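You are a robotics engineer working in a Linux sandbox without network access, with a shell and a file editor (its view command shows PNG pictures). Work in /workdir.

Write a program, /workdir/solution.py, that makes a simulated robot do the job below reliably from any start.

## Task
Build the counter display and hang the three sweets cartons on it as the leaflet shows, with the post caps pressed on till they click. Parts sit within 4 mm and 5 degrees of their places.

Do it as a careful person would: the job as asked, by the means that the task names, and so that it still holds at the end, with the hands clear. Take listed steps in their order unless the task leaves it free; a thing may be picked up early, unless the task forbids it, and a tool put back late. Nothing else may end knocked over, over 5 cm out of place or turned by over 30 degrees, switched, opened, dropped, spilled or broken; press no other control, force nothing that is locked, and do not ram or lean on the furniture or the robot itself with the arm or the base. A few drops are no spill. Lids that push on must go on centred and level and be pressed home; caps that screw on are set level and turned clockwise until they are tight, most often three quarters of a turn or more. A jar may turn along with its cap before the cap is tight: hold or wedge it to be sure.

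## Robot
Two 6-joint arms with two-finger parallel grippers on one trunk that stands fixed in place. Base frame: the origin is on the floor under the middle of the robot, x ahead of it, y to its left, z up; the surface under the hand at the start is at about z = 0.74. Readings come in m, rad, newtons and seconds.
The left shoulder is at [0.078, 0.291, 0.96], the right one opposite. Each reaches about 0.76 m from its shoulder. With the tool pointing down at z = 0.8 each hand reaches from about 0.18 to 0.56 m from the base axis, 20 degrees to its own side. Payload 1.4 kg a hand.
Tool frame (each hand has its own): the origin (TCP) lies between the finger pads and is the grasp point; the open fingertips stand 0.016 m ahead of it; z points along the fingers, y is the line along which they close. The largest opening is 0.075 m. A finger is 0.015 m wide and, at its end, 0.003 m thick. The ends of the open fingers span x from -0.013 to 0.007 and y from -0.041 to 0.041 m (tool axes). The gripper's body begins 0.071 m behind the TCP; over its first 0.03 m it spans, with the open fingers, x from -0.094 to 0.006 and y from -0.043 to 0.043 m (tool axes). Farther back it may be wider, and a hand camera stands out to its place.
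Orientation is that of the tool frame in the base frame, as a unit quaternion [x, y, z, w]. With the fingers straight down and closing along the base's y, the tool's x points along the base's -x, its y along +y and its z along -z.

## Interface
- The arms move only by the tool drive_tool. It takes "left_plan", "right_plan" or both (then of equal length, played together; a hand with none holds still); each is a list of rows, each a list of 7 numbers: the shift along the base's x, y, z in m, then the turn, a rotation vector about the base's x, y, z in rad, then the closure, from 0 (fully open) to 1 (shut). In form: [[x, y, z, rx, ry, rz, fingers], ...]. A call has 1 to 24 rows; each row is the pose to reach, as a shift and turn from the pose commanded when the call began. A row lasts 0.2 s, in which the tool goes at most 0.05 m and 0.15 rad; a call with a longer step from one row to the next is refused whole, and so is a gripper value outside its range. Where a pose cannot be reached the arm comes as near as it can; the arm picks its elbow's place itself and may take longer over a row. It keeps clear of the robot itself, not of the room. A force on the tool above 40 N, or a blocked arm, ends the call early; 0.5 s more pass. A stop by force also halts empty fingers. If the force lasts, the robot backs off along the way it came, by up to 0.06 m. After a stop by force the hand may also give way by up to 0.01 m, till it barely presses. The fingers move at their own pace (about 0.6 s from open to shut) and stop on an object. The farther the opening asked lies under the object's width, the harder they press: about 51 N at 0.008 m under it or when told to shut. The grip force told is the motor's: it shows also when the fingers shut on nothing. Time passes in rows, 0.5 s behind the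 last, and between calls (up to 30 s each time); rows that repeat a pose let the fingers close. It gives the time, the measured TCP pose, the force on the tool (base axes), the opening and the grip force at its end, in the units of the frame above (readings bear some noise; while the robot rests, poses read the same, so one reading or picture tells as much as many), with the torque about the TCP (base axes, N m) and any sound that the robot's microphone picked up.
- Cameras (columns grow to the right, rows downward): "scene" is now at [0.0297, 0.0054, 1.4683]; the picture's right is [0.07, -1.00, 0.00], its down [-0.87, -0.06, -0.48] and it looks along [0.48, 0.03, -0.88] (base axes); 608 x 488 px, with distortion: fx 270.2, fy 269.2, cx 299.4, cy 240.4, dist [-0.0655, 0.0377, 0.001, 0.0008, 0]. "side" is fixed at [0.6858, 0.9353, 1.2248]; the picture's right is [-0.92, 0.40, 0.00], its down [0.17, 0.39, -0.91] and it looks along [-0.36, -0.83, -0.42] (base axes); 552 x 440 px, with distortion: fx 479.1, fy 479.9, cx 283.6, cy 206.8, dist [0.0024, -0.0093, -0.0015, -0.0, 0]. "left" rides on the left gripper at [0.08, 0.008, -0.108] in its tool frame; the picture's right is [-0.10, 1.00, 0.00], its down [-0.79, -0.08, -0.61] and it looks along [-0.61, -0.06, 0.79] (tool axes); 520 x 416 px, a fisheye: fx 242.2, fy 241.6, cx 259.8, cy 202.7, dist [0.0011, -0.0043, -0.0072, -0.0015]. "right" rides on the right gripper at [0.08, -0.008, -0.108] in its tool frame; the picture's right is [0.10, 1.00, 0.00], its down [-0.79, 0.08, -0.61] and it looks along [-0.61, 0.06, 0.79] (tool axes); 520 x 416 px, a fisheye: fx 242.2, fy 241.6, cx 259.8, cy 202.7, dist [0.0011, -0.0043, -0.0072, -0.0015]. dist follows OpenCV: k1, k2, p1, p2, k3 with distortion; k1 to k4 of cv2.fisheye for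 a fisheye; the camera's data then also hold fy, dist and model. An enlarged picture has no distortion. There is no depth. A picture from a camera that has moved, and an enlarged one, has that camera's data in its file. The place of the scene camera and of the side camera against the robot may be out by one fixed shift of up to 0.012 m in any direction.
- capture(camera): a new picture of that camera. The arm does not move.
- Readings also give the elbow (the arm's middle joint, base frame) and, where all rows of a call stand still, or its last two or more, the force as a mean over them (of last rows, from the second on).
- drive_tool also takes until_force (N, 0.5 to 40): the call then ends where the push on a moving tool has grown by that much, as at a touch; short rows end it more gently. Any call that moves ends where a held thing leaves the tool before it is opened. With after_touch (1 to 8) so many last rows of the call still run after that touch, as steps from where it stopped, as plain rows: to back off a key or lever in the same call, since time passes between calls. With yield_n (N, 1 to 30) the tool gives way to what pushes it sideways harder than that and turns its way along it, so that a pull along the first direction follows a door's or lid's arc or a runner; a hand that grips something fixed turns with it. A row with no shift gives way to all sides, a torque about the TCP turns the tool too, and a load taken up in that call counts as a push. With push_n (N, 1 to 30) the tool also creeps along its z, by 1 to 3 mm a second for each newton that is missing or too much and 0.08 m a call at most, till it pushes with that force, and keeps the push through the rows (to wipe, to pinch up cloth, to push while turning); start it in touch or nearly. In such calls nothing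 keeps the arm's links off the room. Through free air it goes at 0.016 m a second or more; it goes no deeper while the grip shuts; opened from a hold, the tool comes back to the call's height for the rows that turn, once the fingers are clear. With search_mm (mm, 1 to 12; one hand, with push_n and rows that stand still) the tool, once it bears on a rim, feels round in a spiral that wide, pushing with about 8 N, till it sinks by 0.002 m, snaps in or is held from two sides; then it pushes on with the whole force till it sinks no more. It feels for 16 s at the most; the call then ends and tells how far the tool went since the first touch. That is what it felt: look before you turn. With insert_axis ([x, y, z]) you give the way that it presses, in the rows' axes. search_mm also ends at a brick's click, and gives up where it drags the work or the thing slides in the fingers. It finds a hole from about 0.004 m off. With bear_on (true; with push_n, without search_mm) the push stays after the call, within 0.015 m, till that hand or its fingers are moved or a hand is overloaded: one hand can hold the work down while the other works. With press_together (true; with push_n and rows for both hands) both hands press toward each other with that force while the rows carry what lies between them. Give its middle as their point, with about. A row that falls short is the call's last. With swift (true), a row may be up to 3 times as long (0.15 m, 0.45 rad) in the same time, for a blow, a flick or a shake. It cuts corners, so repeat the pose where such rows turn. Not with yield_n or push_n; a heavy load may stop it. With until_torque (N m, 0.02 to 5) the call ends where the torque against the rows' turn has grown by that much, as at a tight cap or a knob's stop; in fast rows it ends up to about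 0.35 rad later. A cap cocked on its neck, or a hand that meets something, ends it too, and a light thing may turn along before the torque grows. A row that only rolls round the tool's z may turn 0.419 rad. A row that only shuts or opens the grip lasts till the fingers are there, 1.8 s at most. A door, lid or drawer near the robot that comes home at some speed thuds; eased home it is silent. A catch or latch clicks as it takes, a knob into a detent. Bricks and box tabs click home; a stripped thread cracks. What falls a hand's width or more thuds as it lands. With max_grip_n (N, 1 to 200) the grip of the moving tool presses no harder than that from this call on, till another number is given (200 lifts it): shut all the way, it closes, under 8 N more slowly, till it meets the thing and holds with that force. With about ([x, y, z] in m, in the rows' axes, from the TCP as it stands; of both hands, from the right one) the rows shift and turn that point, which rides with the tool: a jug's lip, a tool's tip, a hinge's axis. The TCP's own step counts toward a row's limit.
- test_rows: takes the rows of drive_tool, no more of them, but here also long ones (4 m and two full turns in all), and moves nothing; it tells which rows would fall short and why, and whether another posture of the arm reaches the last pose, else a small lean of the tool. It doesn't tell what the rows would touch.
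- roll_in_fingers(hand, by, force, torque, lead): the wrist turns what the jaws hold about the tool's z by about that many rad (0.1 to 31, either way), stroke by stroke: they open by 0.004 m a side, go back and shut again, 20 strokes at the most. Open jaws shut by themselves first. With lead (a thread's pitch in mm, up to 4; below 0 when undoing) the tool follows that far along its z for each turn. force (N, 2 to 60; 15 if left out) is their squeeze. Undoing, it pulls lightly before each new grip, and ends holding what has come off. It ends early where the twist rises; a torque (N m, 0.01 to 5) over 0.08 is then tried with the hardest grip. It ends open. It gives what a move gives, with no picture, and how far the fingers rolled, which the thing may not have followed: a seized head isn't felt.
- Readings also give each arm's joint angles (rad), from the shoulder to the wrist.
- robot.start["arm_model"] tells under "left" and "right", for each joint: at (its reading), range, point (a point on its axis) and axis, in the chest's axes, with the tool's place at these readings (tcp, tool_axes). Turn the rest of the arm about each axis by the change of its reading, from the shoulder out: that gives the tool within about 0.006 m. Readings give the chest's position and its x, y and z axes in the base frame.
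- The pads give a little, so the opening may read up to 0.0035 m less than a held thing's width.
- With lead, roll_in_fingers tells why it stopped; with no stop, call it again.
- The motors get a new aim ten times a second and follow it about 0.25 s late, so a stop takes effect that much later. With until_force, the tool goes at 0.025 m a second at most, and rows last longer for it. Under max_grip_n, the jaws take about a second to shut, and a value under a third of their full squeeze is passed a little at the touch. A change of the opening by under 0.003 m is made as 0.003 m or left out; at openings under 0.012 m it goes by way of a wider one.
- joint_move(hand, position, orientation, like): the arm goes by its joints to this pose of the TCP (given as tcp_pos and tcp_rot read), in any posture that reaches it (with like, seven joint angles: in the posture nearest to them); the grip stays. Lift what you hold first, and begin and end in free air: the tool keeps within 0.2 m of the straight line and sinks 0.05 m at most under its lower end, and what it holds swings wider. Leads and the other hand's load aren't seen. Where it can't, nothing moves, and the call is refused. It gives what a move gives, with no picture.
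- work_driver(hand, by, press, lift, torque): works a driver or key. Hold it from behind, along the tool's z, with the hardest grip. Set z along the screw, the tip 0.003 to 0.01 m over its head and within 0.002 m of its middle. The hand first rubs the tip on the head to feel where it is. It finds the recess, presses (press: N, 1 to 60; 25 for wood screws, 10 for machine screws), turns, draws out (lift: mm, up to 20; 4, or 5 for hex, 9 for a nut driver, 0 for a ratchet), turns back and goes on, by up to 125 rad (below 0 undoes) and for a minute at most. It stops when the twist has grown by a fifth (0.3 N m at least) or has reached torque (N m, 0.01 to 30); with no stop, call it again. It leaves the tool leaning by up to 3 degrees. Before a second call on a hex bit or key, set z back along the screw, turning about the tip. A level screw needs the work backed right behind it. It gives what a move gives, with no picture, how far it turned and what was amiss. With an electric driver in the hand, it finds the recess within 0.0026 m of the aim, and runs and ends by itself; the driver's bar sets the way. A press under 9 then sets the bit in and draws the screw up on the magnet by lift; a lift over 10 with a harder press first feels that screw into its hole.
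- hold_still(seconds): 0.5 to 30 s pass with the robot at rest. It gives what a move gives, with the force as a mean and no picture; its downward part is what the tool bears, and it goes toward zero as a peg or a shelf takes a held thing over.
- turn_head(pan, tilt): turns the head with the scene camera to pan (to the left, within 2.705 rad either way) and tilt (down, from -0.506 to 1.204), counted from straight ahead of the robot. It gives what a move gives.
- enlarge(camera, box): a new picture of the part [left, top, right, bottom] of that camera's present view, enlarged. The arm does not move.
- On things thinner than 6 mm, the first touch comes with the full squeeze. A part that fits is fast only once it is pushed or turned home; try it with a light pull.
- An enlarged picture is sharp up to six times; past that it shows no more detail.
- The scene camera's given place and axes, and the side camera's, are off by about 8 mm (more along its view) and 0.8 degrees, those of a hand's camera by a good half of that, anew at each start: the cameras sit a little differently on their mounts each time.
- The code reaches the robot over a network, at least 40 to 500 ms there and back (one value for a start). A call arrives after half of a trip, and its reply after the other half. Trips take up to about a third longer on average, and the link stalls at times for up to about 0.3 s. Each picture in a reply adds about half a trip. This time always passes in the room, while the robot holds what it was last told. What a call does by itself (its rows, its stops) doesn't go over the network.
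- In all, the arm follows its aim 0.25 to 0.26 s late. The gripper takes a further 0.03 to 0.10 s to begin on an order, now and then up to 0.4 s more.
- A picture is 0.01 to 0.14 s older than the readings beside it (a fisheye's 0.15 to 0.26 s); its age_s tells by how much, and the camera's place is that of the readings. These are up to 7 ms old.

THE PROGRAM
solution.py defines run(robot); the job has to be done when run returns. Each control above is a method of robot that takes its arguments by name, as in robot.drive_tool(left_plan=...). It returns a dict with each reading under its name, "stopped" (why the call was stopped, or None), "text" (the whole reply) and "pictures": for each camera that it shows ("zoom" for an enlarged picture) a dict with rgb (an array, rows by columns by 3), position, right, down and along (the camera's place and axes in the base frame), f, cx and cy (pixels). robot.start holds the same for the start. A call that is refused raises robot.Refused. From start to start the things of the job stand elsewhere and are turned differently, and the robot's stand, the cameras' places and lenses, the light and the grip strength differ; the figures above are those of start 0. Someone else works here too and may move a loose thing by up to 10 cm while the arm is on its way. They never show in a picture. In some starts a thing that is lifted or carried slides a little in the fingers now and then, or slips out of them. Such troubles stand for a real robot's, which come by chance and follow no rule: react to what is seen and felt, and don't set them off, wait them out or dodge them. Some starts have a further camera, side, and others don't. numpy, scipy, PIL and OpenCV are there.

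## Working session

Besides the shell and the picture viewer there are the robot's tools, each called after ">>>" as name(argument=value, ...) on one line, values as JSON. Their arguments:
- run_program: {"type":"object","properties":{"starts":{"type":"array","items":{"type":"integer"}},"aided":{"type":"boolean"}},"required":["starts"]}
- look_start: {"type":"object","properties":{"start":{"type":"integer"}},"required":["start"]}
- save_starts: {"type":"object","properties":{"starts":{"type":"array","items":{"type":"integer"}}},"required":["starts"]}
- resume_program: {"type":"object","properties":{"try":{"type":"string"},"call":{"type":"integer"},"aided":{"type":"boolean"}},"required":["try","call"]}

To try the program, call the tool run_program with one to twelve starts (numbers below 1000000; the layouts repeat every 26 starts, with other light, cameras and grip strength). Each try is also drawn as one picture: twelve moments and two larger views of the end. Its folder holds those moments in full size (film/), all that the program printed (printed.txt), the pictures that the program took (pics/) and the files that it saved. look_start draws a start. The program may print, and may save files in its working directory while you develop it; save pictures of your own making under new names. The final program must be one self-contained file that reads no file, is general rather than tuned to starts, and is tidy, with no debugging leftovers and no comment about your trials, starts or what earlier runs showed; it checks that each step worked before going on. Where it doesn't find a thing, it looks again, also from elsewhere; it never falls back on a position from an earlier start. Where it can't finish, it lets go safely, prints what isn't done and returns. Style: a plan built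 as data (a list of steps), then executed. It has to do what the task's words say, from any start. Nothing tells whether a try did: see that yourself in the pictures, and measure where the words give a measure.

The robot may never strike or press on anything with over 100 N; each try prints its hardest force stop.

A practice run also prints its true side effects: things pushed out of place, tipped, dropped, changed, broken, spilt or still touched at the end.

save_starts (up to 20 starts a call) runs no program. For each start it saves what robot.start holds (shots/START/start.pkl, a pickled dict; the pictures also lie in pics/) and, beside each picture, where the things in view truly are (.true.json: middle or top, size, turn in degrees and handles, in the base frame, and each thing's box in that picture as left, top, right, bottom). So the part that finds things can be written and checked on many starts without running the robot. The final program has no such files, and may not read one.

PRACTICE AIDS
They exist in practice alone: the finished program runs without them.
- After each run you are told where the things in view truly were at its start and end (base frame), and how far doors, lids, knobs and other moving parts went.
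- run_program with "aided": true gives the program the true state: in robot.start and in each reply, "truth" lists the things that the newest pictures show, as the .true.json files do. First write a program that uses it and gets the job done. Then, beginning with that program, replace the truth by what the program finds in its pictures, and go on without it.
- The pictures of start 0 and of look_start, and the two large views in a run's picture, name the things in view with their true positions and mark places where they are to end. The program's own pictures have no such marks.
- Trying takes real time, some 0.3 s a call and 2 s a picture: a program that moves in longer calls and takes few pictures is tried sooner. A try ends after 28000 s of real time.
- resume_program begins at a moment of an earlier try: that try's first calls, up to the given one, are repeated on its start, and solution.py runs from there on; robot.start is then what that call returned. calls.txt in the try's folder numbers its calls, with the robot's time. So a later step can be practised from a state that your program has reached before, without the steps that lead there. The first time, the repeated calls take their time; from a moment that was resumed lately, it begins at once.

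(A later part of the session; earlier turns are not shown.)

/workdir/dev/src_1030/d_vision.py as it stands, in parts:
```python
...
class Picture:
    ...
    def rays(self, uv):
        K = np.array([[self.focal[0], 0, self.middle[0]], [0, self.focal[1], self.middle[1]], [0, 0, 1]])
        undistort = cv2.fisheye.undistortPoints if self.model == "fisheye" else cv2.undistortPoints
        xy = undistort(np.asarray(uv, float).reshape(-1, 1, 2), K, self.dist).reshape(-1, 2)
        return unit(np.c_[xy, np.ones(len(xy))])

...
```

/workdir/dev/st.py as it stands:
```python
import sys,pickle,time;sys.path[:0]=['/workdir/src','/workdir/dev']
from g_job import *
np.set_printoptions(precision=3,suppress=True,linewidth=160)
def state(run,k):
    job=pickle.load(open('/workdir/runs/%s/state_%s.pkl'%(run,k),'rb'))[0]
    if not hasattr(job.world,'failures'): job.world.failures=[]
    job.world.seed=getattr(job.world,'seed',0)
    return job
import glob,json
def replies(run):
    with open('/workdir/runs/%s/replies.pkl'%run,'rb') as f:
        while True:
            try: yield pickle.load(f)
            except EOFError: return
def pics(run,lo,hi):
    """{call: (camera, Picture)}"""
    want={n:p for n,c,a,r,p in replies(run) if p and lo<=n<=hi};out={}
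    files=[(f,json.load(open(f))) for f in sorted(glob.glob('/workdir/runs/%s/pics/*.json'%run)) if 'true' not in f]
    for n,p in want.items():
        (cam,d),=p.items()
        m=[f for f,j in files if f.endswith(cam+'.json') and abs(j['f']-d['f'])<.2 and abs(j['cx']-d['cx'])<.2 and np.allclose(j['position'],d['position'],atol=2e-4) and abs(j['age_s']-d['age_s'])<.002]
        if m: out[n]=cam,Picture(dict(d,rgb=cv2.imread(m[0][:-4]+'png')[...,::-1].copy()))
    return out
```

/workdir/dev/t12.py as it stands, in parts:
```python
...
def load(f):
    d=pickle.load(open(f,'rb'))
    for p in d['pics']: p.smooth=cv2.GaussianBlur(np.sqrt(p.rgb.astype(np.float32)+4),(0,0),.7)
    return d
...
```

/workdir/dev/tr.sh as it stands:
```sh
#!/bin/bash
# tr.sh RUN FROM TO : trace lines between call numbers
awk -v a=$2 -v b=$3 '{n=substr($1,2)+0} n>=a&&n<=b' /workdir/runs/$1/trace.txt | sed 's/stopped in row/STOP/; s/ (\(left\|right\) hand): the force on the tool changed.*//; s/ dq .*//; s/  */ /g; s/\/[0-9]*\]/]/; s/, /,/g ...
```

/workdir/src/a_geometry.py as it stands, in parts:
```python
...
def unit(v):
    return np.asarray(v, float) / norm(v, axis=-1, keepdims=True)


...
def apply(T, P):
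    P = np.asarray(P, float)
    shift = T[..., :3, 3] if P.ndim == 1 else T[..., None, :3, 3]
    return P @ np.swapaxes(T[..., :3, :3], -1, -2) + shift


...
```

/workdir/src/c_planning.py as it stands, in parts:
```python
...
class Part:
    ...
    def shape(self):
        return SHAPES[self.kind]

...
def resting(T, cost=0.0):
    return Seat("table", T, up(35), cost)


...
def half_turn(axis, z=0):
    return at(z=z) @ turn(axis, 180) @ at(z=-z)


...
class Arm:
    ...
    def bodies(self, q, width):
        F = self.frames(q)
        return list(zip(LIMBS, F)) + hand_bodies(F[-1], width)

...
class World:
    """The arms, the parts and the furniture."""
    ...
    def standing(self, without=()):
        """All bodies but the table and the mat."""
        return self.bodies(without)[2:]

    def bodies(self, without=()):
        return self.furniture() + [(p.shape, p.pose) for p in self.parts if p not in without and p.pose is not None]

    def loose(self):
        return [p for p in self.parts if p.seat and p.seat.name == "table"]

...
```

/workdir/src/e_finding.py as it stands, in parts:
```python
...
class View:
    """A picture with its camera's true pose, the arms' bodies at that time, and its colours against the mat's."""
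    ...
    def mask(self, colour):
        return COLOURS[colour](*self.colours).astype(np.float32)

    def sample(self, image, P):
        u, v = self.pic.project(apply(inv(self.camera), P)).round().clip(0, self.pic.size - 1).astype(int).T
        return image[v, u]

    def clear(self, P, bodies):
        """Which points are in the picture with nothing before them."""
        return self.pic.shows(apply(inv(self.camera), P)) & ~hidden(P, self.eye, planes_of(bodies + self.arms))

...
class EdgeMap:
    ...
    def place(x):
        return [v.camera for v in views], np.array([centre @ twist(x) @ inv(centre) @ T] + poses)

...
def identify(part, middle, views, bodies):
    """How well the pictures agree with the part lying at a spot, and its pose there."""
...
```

View /tmp/a.png

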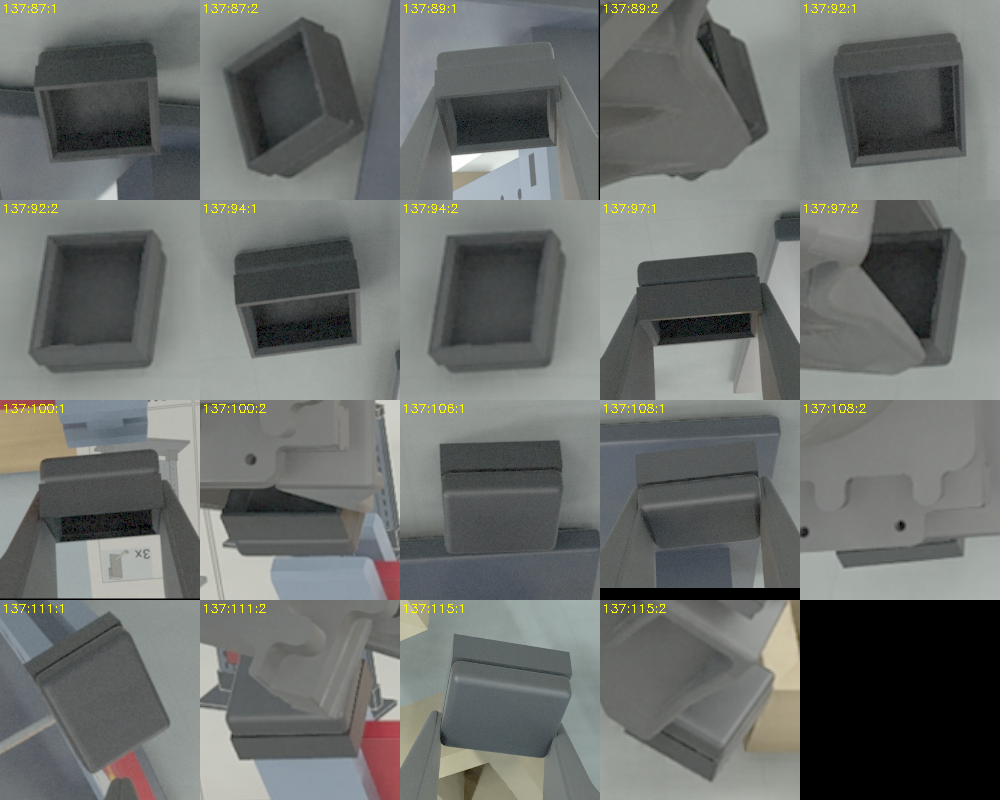

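```bash
cd /workdir/dev; cat > capflip.py <<'E'
from t12 import *
def setup(d):
    w=World.__new__(World);w.place(d['kit'])
    for a,b in zip(w.arms,d['bases']): a.base=b
    w.parts=[Part(k,k,T,s and (SEATS.get(s) or resting(T)),c) for k,T,s,c in d['world']]
    arms=[b for i,a in enumerate(w.arms) for b in a.bodies(d['joints'][i],d['width'] if i==d['hand'] else OPEN)]
    V=[View(p,c,arms,d['mat']['scene' if c[2,3]>.65 and p.told[2,3]>1.4 else HANDS[d['hand']]]) for p,c in zip(d['pics'],d['cameras'])]
    return w,V
def stat(T,v,bodies):
    facing=-T[:3,2]@unit(v.eye-T[:3,3])
    if facing<.25: return None
    t=np.linspace(-.6,.6,6);ring=np.vstack([np.c_[t*0+s,t,t*0] for s in(1,-1)]+[np.c_[t,t*0+s,t*0] for s in(1,-1)])
    P=np.array([apply(T,ring*[r,r+2,0]*MM) for r in(10.5,11,11.5,7,8,9)])
    ok=v.clear(P.reshape(-1,3),bodies).reshape(6,-1).all(0)
    if ok.sum()<8: return None
    L=v.sample(v.colours[2],P.reshape(-1,3)).reshape(6,-1)[:,ok]
    d=np.median(L[:3],0)-np.median(L[3:],0)
    return facing,ok.sum(),*np.percentile(d,[25,50]),np.median(L[3:])
if __name__=='__main__':
  R=[]
  for f in sorted(glob.glob('/workdir/runs/01[5-9]*/looks/*.pkl')):
    d=pickle.load(open(f,'rb'))
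    if d['kinds'][:1]!=['cap'] or 'bases' not in d or d['K'] is None: continue
    d=load(f);w,V=setup(d);T=d['found'][0];c=apply(T,SHAPES['cap'].centre)
    ts=[t for t in d['truth'] if 'cap' in t['name'] and 'tilt' in t]
    if not ts: continue
    t=min(ts,key=lambda t:norm(apply(inv(d['K']),t['centre'])-c));e=norm(apply(inv(d['K']),t['centre'])-c)*1e3
    if e>3 or abs(t['tilt']-90)<12: continue
    F=half_turn(X,7.6)
    if (T[2,2]>0)!=(t['tilt']<90): T=T@F
    part=min([p for p in w.parts if p.kind=='cap' and p.pose is not None],key=lambda p:norm(p.middle-c))
    for v in V[1:]:
        for is_open,S in((1,T),(0,T@F)):
            s=stat(S,v,w.standing([part]))
            if s: R.append((is_open,*s,f[14:29]+f[-7:-4]))
  for o in(1,0):
    A=[r for r in R if r[0]==o];print('open' if o else 'closed',len(A))
    for r in sorted(A,key=lambda r:-r[4])[:14]: print('  f%.2f n%d p25 %.2f p50 %.2f L%.2f %s'%r[1:])
E
python3 capflip.py
```

```text
open 16
  f0.30 n24 p25 1.69 p50 1.82 L-2.94 019_start137/lo097
  f0.30 n24 p25 1.67 p50 1.80 L-2.93 019_start137/lo096
  f0.55 n24 p25 1.11 p50 1.62 L-2.48 017_start106/lo126
  f0.54 n24 p25 1.06 p50 1.48 L-2.74 017_start106/lo128
  f0.51 n19 p25 0.93 p50 1.43 L-2.74 017_start106/lo127
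  f0.51 n18 p25 0.83 p50 1.32 L-2.90 017_start106/lo125
  f0.58 n18 p25 0.31 p50 1.27 L-2.27 019_start137/lo090
  f0.79 n18 p25 0.69 p50 1.06 L-2.49 017_start118/lo034
  f0.53 n24 p25 0.94 p50 1.05 L-2.75 017_start106/lo122
  f0.39 n18 p25 0.33 p50 0.93 L-2.46 019_start137/lo089
  f0.52 n24 p25 0.55 p50 0.90 L-2.59 017_start106/lo120
  f0.68 n18 p25 0.44 p50 0.90 L-2.25 017_start106/lo137
  f0.86 n13 p25 0.62 p50 0.77 L-2.59 019_start137/lo096
  f0.86 n13 p25 0.66 p50 0.69 L-2.57 019_start137/lo097
closed 185
  f0.69 n11 p25 0.75 p50 0.86 L-2.25 017_start121/lo097
  f0.64 n11 p25 0.40 p50 0.75 L-1.30 017_start106/lo137
  f0.67 n12 p25 -0.06 p50 0.71 L-1.27 017_start106/lo138
  f0.68 n14 p25 -0.21 p50 0.69 L-2.17 015_start39/loo087
  f0.69 n9 p25 0.41 p50 0.52 L-1.94 017_start106/lo112
  f0.71 n24 p25 0.14 p50 0.52 L-1.68 017_start125/lo089
  f0.87 n16 p25 -0.14 p50 0.52 L-1.93 017_start121/lo060
  f0.71 n24 p25 0.18 p50 0.50 L-1.65 017_start125/lo094
  f0.66 n15 p25 0.00 p50 0.50 L-1.85 015_start47/loo090
  f0.71 n23 p25 0.22 p50 0.50 L-1.65 017_start125/lo093
  f0.70 n23 p25 0.26 p50 0.49 L-1.62 017_start125/lo079
  f0.70 n13 p25 0.28 p50 0.48 L-1.68 019_start147/lo092
  f0.70 n22 p25 0.24 p50 0.45 L-1.72 017_start125/lo074
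  f0.71 n24 p25 0.14 p50 0.44 L-1.67 017_start125/lo090
```

```bash
cd /workdir/dev; cat > capdata.py <<'E'
from capflip import *
out=[]
F=half_turn(X,7.6)
for f in sorted(glob.glob('/workdir/runs/01[5-9]*/looks/*.pkl')):
    d=pickle.load(open(f,'rb'))
    if 'bases' not in d or d['K'] is None or len(d['pics'])<2 or d['kinds'][:1] not in ([],['cap']): continue
    d=load(f);w,V=setup(d)
    if d['kinds']:
        T=d['found'][0];c=apply(T,SHAPES['cap'].centre)
        part=min([p for p in w.parts if p.kind=='cap' and p.pose is not None],key=lambda p:norm(p.middle-c))
    else:
        v=V[1];ray=v.pic.rays([v.pic.size/2])[0]@v.camera[:3,:3].T
        if not w.loose(): continue
        part=min(w.loose(),key=lambda p:norm(np.cross(p.middle-v.eye,ray)))
        if part.kind!='cap': continue
        T=identify(part,part.middle,V,w.standing([part]))[1]
        if T is None: continue
        c=apply(T,SHAPES['cap'].centre)
    ts=[t for t in d['truth'] if 'cap' in t['name'] and 'tilt' in t]
    if not ts: continue
    t=min(ts,key=lambda t:norm(apply(inv(d['K']),t['centre'])-c));e=norm(apply(inv(d['K']),t['centre'])-c)*1e3
    if e>3 or abs(t['tilt']-90)<12: continue
    if (T[2,2]>0)!=(t['tilt']<90): T=T@F
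    for j,v in enumerate(V[1:]):
        for is_open,S in((1,T),(0,T@F)):
            facing=-S[:3,2]@unit(v.eye-S[:3,3])
            if facing<.25: continue
            g=np.mgrid[-14:14.1:.25,-16:16.1:.25].reshape(2,-1).T;P=apply(S,np.c_[g,0*g[:,0]]*MM)
            sides=[]
            for n,h in((X,12.4),(-X,12.4),(Y,14.4),(-Y,14.4)):
                if (S[:3,:3]@n)@unit(v.eye-S[:3,3])>.2:
                    Q=apply(S,np.array([n*h+np.cross(n,Z)*a+Z*z for a in range(-8,9,2) for z in(2,3,4,5,10,11,12)])*MM);Q=Q[v.clear(Q,w.standing([part]))]
                    if len(Q)>10: sides.append(np.median(v.sample(v.colours[2],Q)))
            out.append(dict(open=is_open,facing=facing,L=v.sample(v.colours[2],P).reshape(113,129),ok=v.clear(P,w.standing([part])).reshape(113,129),sides=sides,name=f[14:17]+f[23:26]+':'+f[-7:-4]+':%d'%(j+1),loose=not d['kinds']))
pickle.dump(out,open('/tmp/capdata.pkl','wb'));print(len(out),sum(o['open'] for o in out))
ims=[]
sel=[o for o in out if o['open']][::1][:24]+[o for o in out if not o['open']][::9][:32]
for o in sel:
    im=(np.clip((o['L']+3.2)/2.8,0,1)*255).astype(np.uint8);im=np.dstack([im,im,np.where(o['ok'],im,200)]).astype(np.uint8).copy();cv2.putText(im,o['name'][3:]+' %.1f'%o['facing'],(1,9),0,.33,(0,255,255));ims.append(im)
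ims+=[ims[0]*0]*(-len(ims)%8)
cv2.imwrite('/tmp/a.png',np.vstack([np.hstack(ims[i:i+8]) for i in range(0,len(ims),8)]))
E
python3 capdata.py
```

```text
411 58
```

View /tmp/a.png

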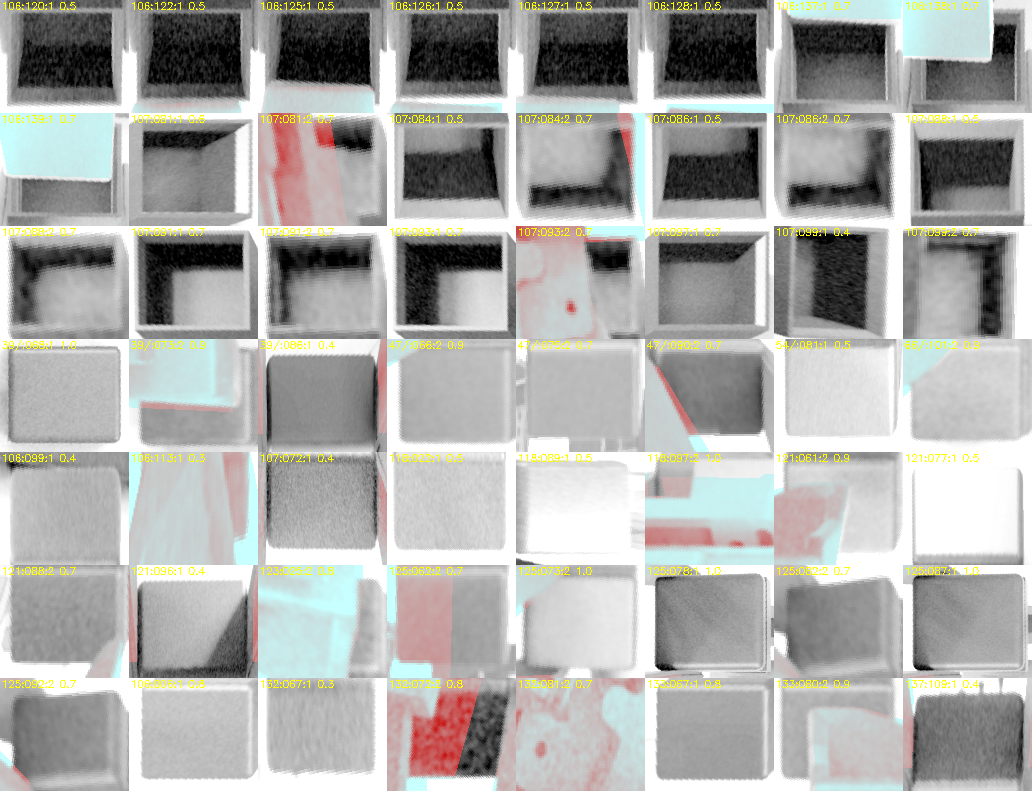

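```bash
cd /workdir/dev; cat > capstat.py <<'E'
import pickle,numpy as np
D=pickle.load(open('/tmp/capdata.pkl','rb'))
x,y=np.mgrid[-14:14.1:.25,-16:16.1:.25];r=np.maximum(abs(x),abs(y)-2);corner=np.minimum(abs(x),abs(y)-2)>9.5
for (lo,hi),inn,pr,pi,cov in [((10.5,11.7),9.5,25,15,.6),((10.5,11.7),9.5,25,15,.85),((10.5,11.7),9,20,20,.85),((10.5,11.7),9.5,15,15,.85),((10.8,11.8),9.5,30,15,.85),((10.8,11.8),9.5,20,10,.85),((10.8,11.8),9.5,20,10,.7)]:
    R={0:[],1:[]}
    for d in D:
        rim=(r>=lo)&(r<=hi)&~corner;ins=r<=inn
        if d['ok'][rim|ins].mean()<cov: continue
        R[d['open']].append((np.percentile(d['L'][rim&d['ok']],pr)-np.percentile(d['L'][ins&d['ok']],pi),d['name'],d['facing']))
    o,c=sorted(R[1]),sorted(R[0])[::-1]
    print((lo,hi),inn,pr,pi,cov,len(o),len(c));print('   open',*['%.2f(%s f%.1f)'%a for a in o[:4]],'med %.2f'%o[len(o)//2][0]);print('   closed',*['%.2f(%s f%.1f)'%a for a in c[:4]],'med %.2f'%c[len(c)//2][0])
E
python3 capstat.py
```

```text
(10.5, 11.7) 9.5 25 15 0.6 50 294
   open -0.20(017118:030:1 f1.0) 0.09(017118:030:2 f1.0) 0.33(019137:087:2 f0.8) 0.41(017118:032:1 f0.9) med 1.21
   closed 1.08(017121:097:2 f0.7) 0.60(017106:113:2 f0.7) 0.59(017125:074:2 f0.7) 0.56(017125:079:2 f0.7) med -0.03
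(10.5, 11.7) 9.5 25 15 0.85 47 264
   open -0.20(017118:030:1 f1.0) 0.09(017118:030:2 f1.0) 0.33(019137:087:2 f0.8) 0.41(017118:032:1 f0.9) med 1.24
   closed 0.59(017125:074:2 f0.7) 0.56(017125:079:2 f0.7) 0.56(017125:078:2 f0.7) 0.53(017125:077:2 f0.7) med -0.04
(10.5, 11.7) 9 20 20 0.85 47 265
   open -0.45(017118:030:1 f1.0) -0.03(017118:030:2 f1.0) 0.11(017107:099:1 f0.4) 0.16(019137:087:2 f0.8) med 1.09
   closed 0.49(017125:079:2 f0.7) 0.46(017125:074:2 f0.7) 0.45(017125:078:2 f0.7) 0.43(017125:077:2 f0.7) med -0.10
(10.5, 11.7) 9.5 15 15 0.85 47 264
   open -0.34(017118:030:1 f1.0) -0.07(017107:099:1 f0.4) 0.05(017118:030:2 f1.0) 0.13(019137:087:2 f0.8) med 1.09
   closed 0.43(017125:079:2 f0.7) 0.43(017125:077:2 f0.7) 0.42(017125:078:2 f0.7) 0.41(017125:074:2 f0.7) med -0.13
(10.8, 11.8) 9.5 30 15 0.85 47 266
   open 0.08(017118:030:1 f1.0) 0.30(017118:030:2 f1.0) 0.46(019137:087:2 f0.8) 0.70(019137:094:2 f0.9) med 1.38
   closed 0.68(017125:074:2 f0.7) 0.68(019147:091:2 f0.9) 0.63(017125:076:2 f0.7) 0.60(017125:075:2 f0.7) med 0.07
(10.8, 11.8) 9.5 20 10 0.85 47 266
   open 0.19(017107:099:1 f0.4) 0.32(017118:030:2 f1.0) 0.47(017118:030:1 f1.0) 0.48(019137:087:2 f0.8) med 1.34
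   closed 0.71(017125:074:2 f0.7) 0.61(017125:078:2 f0.7) 0.59(017125:076:2 f0.7) 0.59(017125:079:2 f0.7) med -0.08
(10.8, 11.8) 9.5 20 10 0.7 47 283
   open 0.19(017107:099:1 f0.4) 0.32(017118:030:2 f1.0) 0.47(017118:030:1 f1.0) 0.48(019137:087:2 f0.8) med 1.34
   closed 0.73(017106:113:2 f0.7) 0.71(017125:074:2 f0.7) 0.71(017121:087:2 f0.7) 0.61(017125:078:2 f0.7) med -0.06
```

```bash
cd /workdir/dev; cat > capstat.py <<'E'
import pickle,numpy as np
D=pickle.load(open('/tmp/capdata.pkl','rb'))
x,y=np.mgrid[-14:14.1:.25,-16:16.1:.25];r=np.maximum(abs(x),abs(y)-2);corner=np.minimum(abs(x),abs(y)-2)>9.5
for k,pr,pi in [(0,30,15),(.5,30,15),(1,30,15),(1,40,10),(2,40,10)]:
    R={0:[],1:[]}
    for d in D:
        rim=(r>=10.6)&(r<=11.8)&~corner;ins=r<=9.5
        if d['ok'][rim|ins].mean()<.85: continue
        dark=np.percentile(d['L'][ins&d['ok']],pi)
        R[d['open']].append((np.percentile(d['L'][rim&d['ok']],pr)-dark-k*(dark+2.2),d['name'],d['facing'],dark))
    o,c=sorted(R[1]),sorted(R[0])[::-1]
    print(k,pr,pi,len(o),len(c));print('   open',*['%.2f(%s f%.1f %.1f)'%a for a in o[:5]],'med %.2f'%o[len(o)//2][0]);print('   closed',*['%.2f(%s f%.1f %.1f)'%a for a in c[:5]],'med %.2f'%c[len(c)//2][0])
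E
python3 capstat.py
```

```text
0 30 15 47 264
   open -0.07(017118:030:1 f1.0 -1.4) 0.24(017118:030:2 f1.0 -1.6) 0.46(019137:087:2 f0.8 -2.4) 0.64(019137:094:2 f0.9 -2.2) 0.73(017118:032:1 f0.9 -2.2) med 1.34
   closed 0.67(017125:074:2 f0.7 -2.0) 0.60(017125:076:2 f0.7 -1.9) 0.59(017125:078:2 f0.7 -1.9) 0.58(017125:079:2 f0.7 -1.9) 0.57(017125:077:2 f0.7 -1.9) med 0.04
0.5 30 15 47 264
   open -0.47(017118:030:1 f1.0 -1.4) -0.04(017118:030:2 f1.0 -1.6) 0.54(019137:087:2 f0.8 -2.4) 0.64(019137:094:2 f0.9 -2.2) 0.72(017118:032:1 f0.9 -2.2) med 1.65
   closed 0.58(017125:074:2 f0.7 -2.0) 0.49(019147:091:2 f0.9 -2.1) 0.44(017125:076:2 f0.7 -1.9) 0.44(017125:078:2 f0.7 -1.9) 0.43(017125:077:2 f0.7 -1.9) med -0.43
1 30 15 47 264
   open -0.87(017118:030:1 f1.0 -1.4) -0.31(017118:030:2 f1.0 -1.6) 0.62(019137:087:2 f0.8 -2.4) 0.65(019137:094:2 f0.9 -2.2) 0.71(017118:032:1 f0.9 -2.2) med 1.87
   closed 0.49(017125:074:2 f0.7 -2.0) 0.45(019147:091:2 f0.9 -2.1) 0.41(017121:097:1 f0.4 -2.2) 0.29(017125:076:2 f0.7 -1.9) 0.29(017125:077:2 f0.7 -1.9) med -0.93
1 40 10 47 264
   open -0.07(017118:030:2 f1.0 -1.7) 0.30(017118:030:1 f1.0 -1.9) 0.88(019137:094:2 f0.9 -2.3) 0.89(019137:087:2 f0.8 -2.5) 0.97(017118:032:1 f0.9 -2.3) med 2.21
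   closed 0.83(019147:091:2 f0.9 -2.2) 0.65(017125:074:2 f0.7 -2.1) 0.64(017121:097:1 f0.4 -2.3) 0.44(017125:076:2 f0.7 -1.9) 0.42(017125:075:2 f0.7 -1.9) med -0.81
2 40 10 47 264
   open -0.53(017118:030:2 f1.0 -1.7) 0.03(017118:030:1 f1.0 -1.9) 0.95(019137:094:2 f0.9 -2.3) 1.03(017118:032:1 f0.9 -2.3) 1.17(019137:087:2 f0.8 -2.5) med 2.80
   closed 0.82(019147:091:2 f0.9 -2.2) 0.69(017121:097:1 f0.4 -2.3) 0.52(017125:074:2 f0.7 -2.1) 0.35(019132:072:1 f0.8 -2.2) 0.22(01547/:065:1 f0.8 -2.1) med -1.78
```

```bash
cd /workdir; grep -h "sits cap" runs/01[789]*/trace.txt | sed 's/.*sits cap//' | tr -s ' ' | tr '\n' ';' | cut -c1-1200; echo; dev/tr.sh 019_start132 428 440 230 | grep -v miss; echo; dev/tr.sh 019_start147 300 356 170 | grep -v "miss\|look"
```

```text
 [-0.5 -0.1 0.2 0.2 -0.1 0.9]; [ 0.3 -0. -0.3 -0.1 0.6 -0.1]; [ 0.1 -0.3 -0. 0.2 -0.7 -0.9]; [-0.2 -0. 0.1 -0. -0.2 0.4]; [-0.4 -0. 0.3 0.2 0.1 0.1]; [ 0.6 -0.1 -0.8 -0.4 0.7 -0.4]; [ 0.1 0.1 -0.3 0.5 0.3 0.6]; [-0.2 -0.2 1.4 0.1 -0.1 0.7]; [ 0. -0.1 1.3 -0. 0. -0.3]; [ 0.6 0.2 0.9 0. -0.1 0. ]; [ 0.5 -0.2 2. -0.1 0.5 0. ]; [ 1. -0.1 0.9 -0. 1.3 -0.2]; [-1.2 6. 13.5 1.5 -6. -0.2]; [ 0.3 -0. 0.1 0. 0.3 1. ]; [-0.4 -0.4 0.9 -0.5 0.5 -0.2]; [-0.4 0.1 1.5 0.2 0.1 -0.7]; [-0.4 0.5 1.1 -0. -0.2 0.7];

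[431 595] look081 r m0.57/449 cam[-0.2 1.3 1.4 -0.0 0.0 -0.1] | cap q0.75 d[-1.0 -0.2 -0.9 -0.1 0.2 0.0] ERR[-0.7,0.0,0.2] yaw-1 tilt 1/0
[431 595] STATE 12 call 431
[432 595] leg red carton 1.6 right at [-13.0,0.0,42.0] z [0.87,0.0,-0.5] w52 -> peg 0 [-12.0,70.0,76.0]
[436 602] look082 r m0.51/394 cam[0.8 1.4 0.9 0.1 -0.2 0.0]
[436 602] found red carton None v0.21 m0.68(t0) v0.21 m0.67(t0) v0.21 m0.68(t0)
[436 602] TROUBLE the red carton is not where it was 
[437 607] drive left 6 {'until_force': 8} F [-0.4,0.2,-0.6] w 0.0 28.4 left hand out of reach,approached as far as the arm can: row 5 (row 5: joint 4 at its end (1 is at the shoulder); short by 0.01 m and 0.0 rad)

[301 426] cap 7 [ 1.2 -0.2 -0. 1.7 -2.6 -3.2] [0.7,-1.7,9.6]
[302 427] cap 13 [ 0.3 -0.1 -2.3 1.3 0.9 -3.9] [-1.4,0.8,13.0]
[303 429] drive left 3 {} F [0.1,-0.7,16.6] w 0.0 11.2 heard: snap
[303 429] cap 17 [-1.1 0.9 -3.5 1.6 9.5 -4.1] [0.1,-0.7,16.6]
[308 432] STATE 10 call 308
[309 432] leg cap 7.2 right at [-3.0,0.0,21.0] z [0.17,0.0,-0.98] w29 -> table [-169.0,11.0,0.0]
[314 442] found cap [-221.0,-274.0,3.0] ERR[0.2,-0.4,0.1] yaw0 tilt 24/26 v0.87 m0.71(t24) v0.87 m0.71(t24) v0.87 m0.70(t25)
[314 442] leg cap 7.2 right at [-2.0,-14.0,18.0] z [0.2,0.38,-0.9] w29 -> top 1 [25.0,-120.0,252.0]
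[317 449] found cap [-222.0,-275.0,4.0] ERR[-0.8,-0.7,0.5] yaw0 tilt 12/26 v0.79 m0.70(t12) v0.78 m0.69(t15) v0.78 m0.69(t14)
[317 449] leg cap 7.3 right at [-4.0,0.0,20.0] z [0.34,0.0,-0.94] w29 -> table [-84.0,-367.0,0.0]
[321 454] found cap [-221.0,-274.0,3.0] ERR[0.2,-0.1,0.4] yaw0 tilt 22/26 v0.85 m0.64(t22) v0.85 m0.63(t16) v0.85 m0.63(t16)
[321 454] leg cap 6.7 right at [-2.0,-8.0,19.0] z [0.21,0.34,-0.92] w29 -> top 1 [25.0,-120.0,252.0]
[324 460] found cap [-222.0,-274.0,2.0] ERR[-0.5,-0.4,-1.2] yaw0 tilt 13/26 v0.84 m0.70(t13) v0.84 m0.68(t12) v0.83 m0.67(t14)
[324 460] leg cap 7.6 right at [-6.0,0.0,19.0] z [0.5,0.0,-0.87] w29 -> table [-57.0,-402.0,0.0]
[328 467] found cap [-223.0,-274.0,7.0] ERR[-2.5,-0.5,4.5] yaw-1 tilt 0/26 v0.75 m0.52(t0) v0.75 m0.52(t0) v0.72 m0.61(t5)
[328 467] leg cap 4.7 right at [0.0,7.0,18.0] z [0.0,-0.64,-0.77] w25 -> top 1 [25.0,-120.0,252.0]
[332 473] found cap [-221.0,-274.0,4.0] ERR[-0.0,-0.2,0.7] yaw1 tilt 25/26 v0.58 m0.70(t25) v0.58 m0.64(t17) v0.55 m0.60(t24)
[332 473] leg cap 7.3 right at [-2.0,-14.0,18.0] z [0.2,0.38,-0.9] w29 -> top 1 [25.0,-120.0,252.0]
[336 483] found cap [-221.0,-274.0,2.0] ERR[-0.3,-0.5,-1.0] yaw0 tilt 16/26 v0.82 m0.70(t16) v0.82 m0.69(t15) v0.80 m0.69(t16)
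[336 483] leg cap 7.6 right at [-6.0,0.0,19.0] z [0.5,0.0,-0.87] w29 -> table [-57.0,-402.0,0.0]
[340 489] found cap [-223.0,-274.0,-1.0] ERR[-2.2,-0.0,-3.6] yaw-0 tilt 0/26 v0.80 m0.53(t0) v0.80 m0.62(t6) v0.79 m0.60(t7)
[340 489] leg cap 7.5 right at [-3.0,0.0,21.0] z [0.17,0.0,-0.98] w29 -> table [-169.0,11.0,0.0]
[344 494] found cap [-222.0,-274.0,3.0] ERR[-0.9,-0.0,0.0] yaw2 tilt 19/26 v0.86 m0.65(t19) v0.87 m0.64(t14) v0.89 m0.63(t14)
[344 494] leg cap 6.4 right at [-2.0,-12.0,19.0] z [0.14,0.41,-0.9] w27 -> top 1 [25.0,-120.0,252.0]
[347 500] found cap [-223.0,-274.0,8.0] ERR[-2.5,-0.4,4.5] yaw0 tilt 0/26 v0.79 m0.63(t0) v0.79 m0.63(t0) v0.79 m0.66(t16)
[347 500] leg cap 4.1 right at [0.0,7.0,18.0] z [0.0,-0.64,-0.77] w25 -> top 1 [25.0,-120.0,252.0]
[352 508] found cap [-223.0,-273.0,7.0] ERR[-2.5,1.2,4.3] yaw-1 tilt 0/26 v0.57 m0.52(t0) v0.54 m0.52(t0) v0.59 m0.55(t5)
[353 514] drive right 7 {'until_force': 12} F [-0.3,0.0,1.9] w 0.038 0.4 STOP 7
[354 515] drive right 1 {'max_grip_n': 30.0} F [-0.6,-0.1,0.5] w 0.0236 30.9 
```

```bash
cd /workdir/dev; cat > lk.py <<'E'
# lk.py RUN look colour : pictures and colour masks of a look
from capflip import *
d=load('/workdir/runs/%s/looks/%03d.pkl'%(sys.argv[1],int(sys.argv[2])));w,V=setup(d)
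rows=[np.hstack([cv2.resize(v.pic.rgb[...,::-1],(400,320)) for v in V]),np.hstack([cv2.resize(np.dstack([v.mask(sys.argv[3])*255]*3).astype(np.uint8),(400,320)) for v in V])]
cv2.imwrite('/tmp/a.png',np.vstack(rows));print(d['mat'])
part=[p for p in w.loose() if p.colour==sys.argv[3]][0]
for v in V:
    P=apply(part.pose,part.shape.points);P=P[v.clear(P,w.standing())|v.clear(P,w.standing([part]))]
    print(len(P),[np.percentile(v.sample(c,P),[20,50,80]).round(2) for c in v.colours] if len(P) else '')
E
python3 lk.py 019_start132 82 red
```

```text
{'scene': array([60., 68., 69.]), 'left': array([83., 93., 92.]), 'right': array([80. , 88. , 88.5])}
320 [array([0.44, 1.24, 1.38]), array([0.03, 0.1 , 0.17]), array([-1.83, -1.67, -0.83])]
320 [array([0.48, 1.23, 1.36]), array([0.04, 0.1 , 0.17]), array([-1.83, -1.69, -0.94])]
75 [array([0.85, 1.49, 1.64]), array([0.08, 0.14, 0.2 ]), array([-1.94, -1.61, -1.34])]
```

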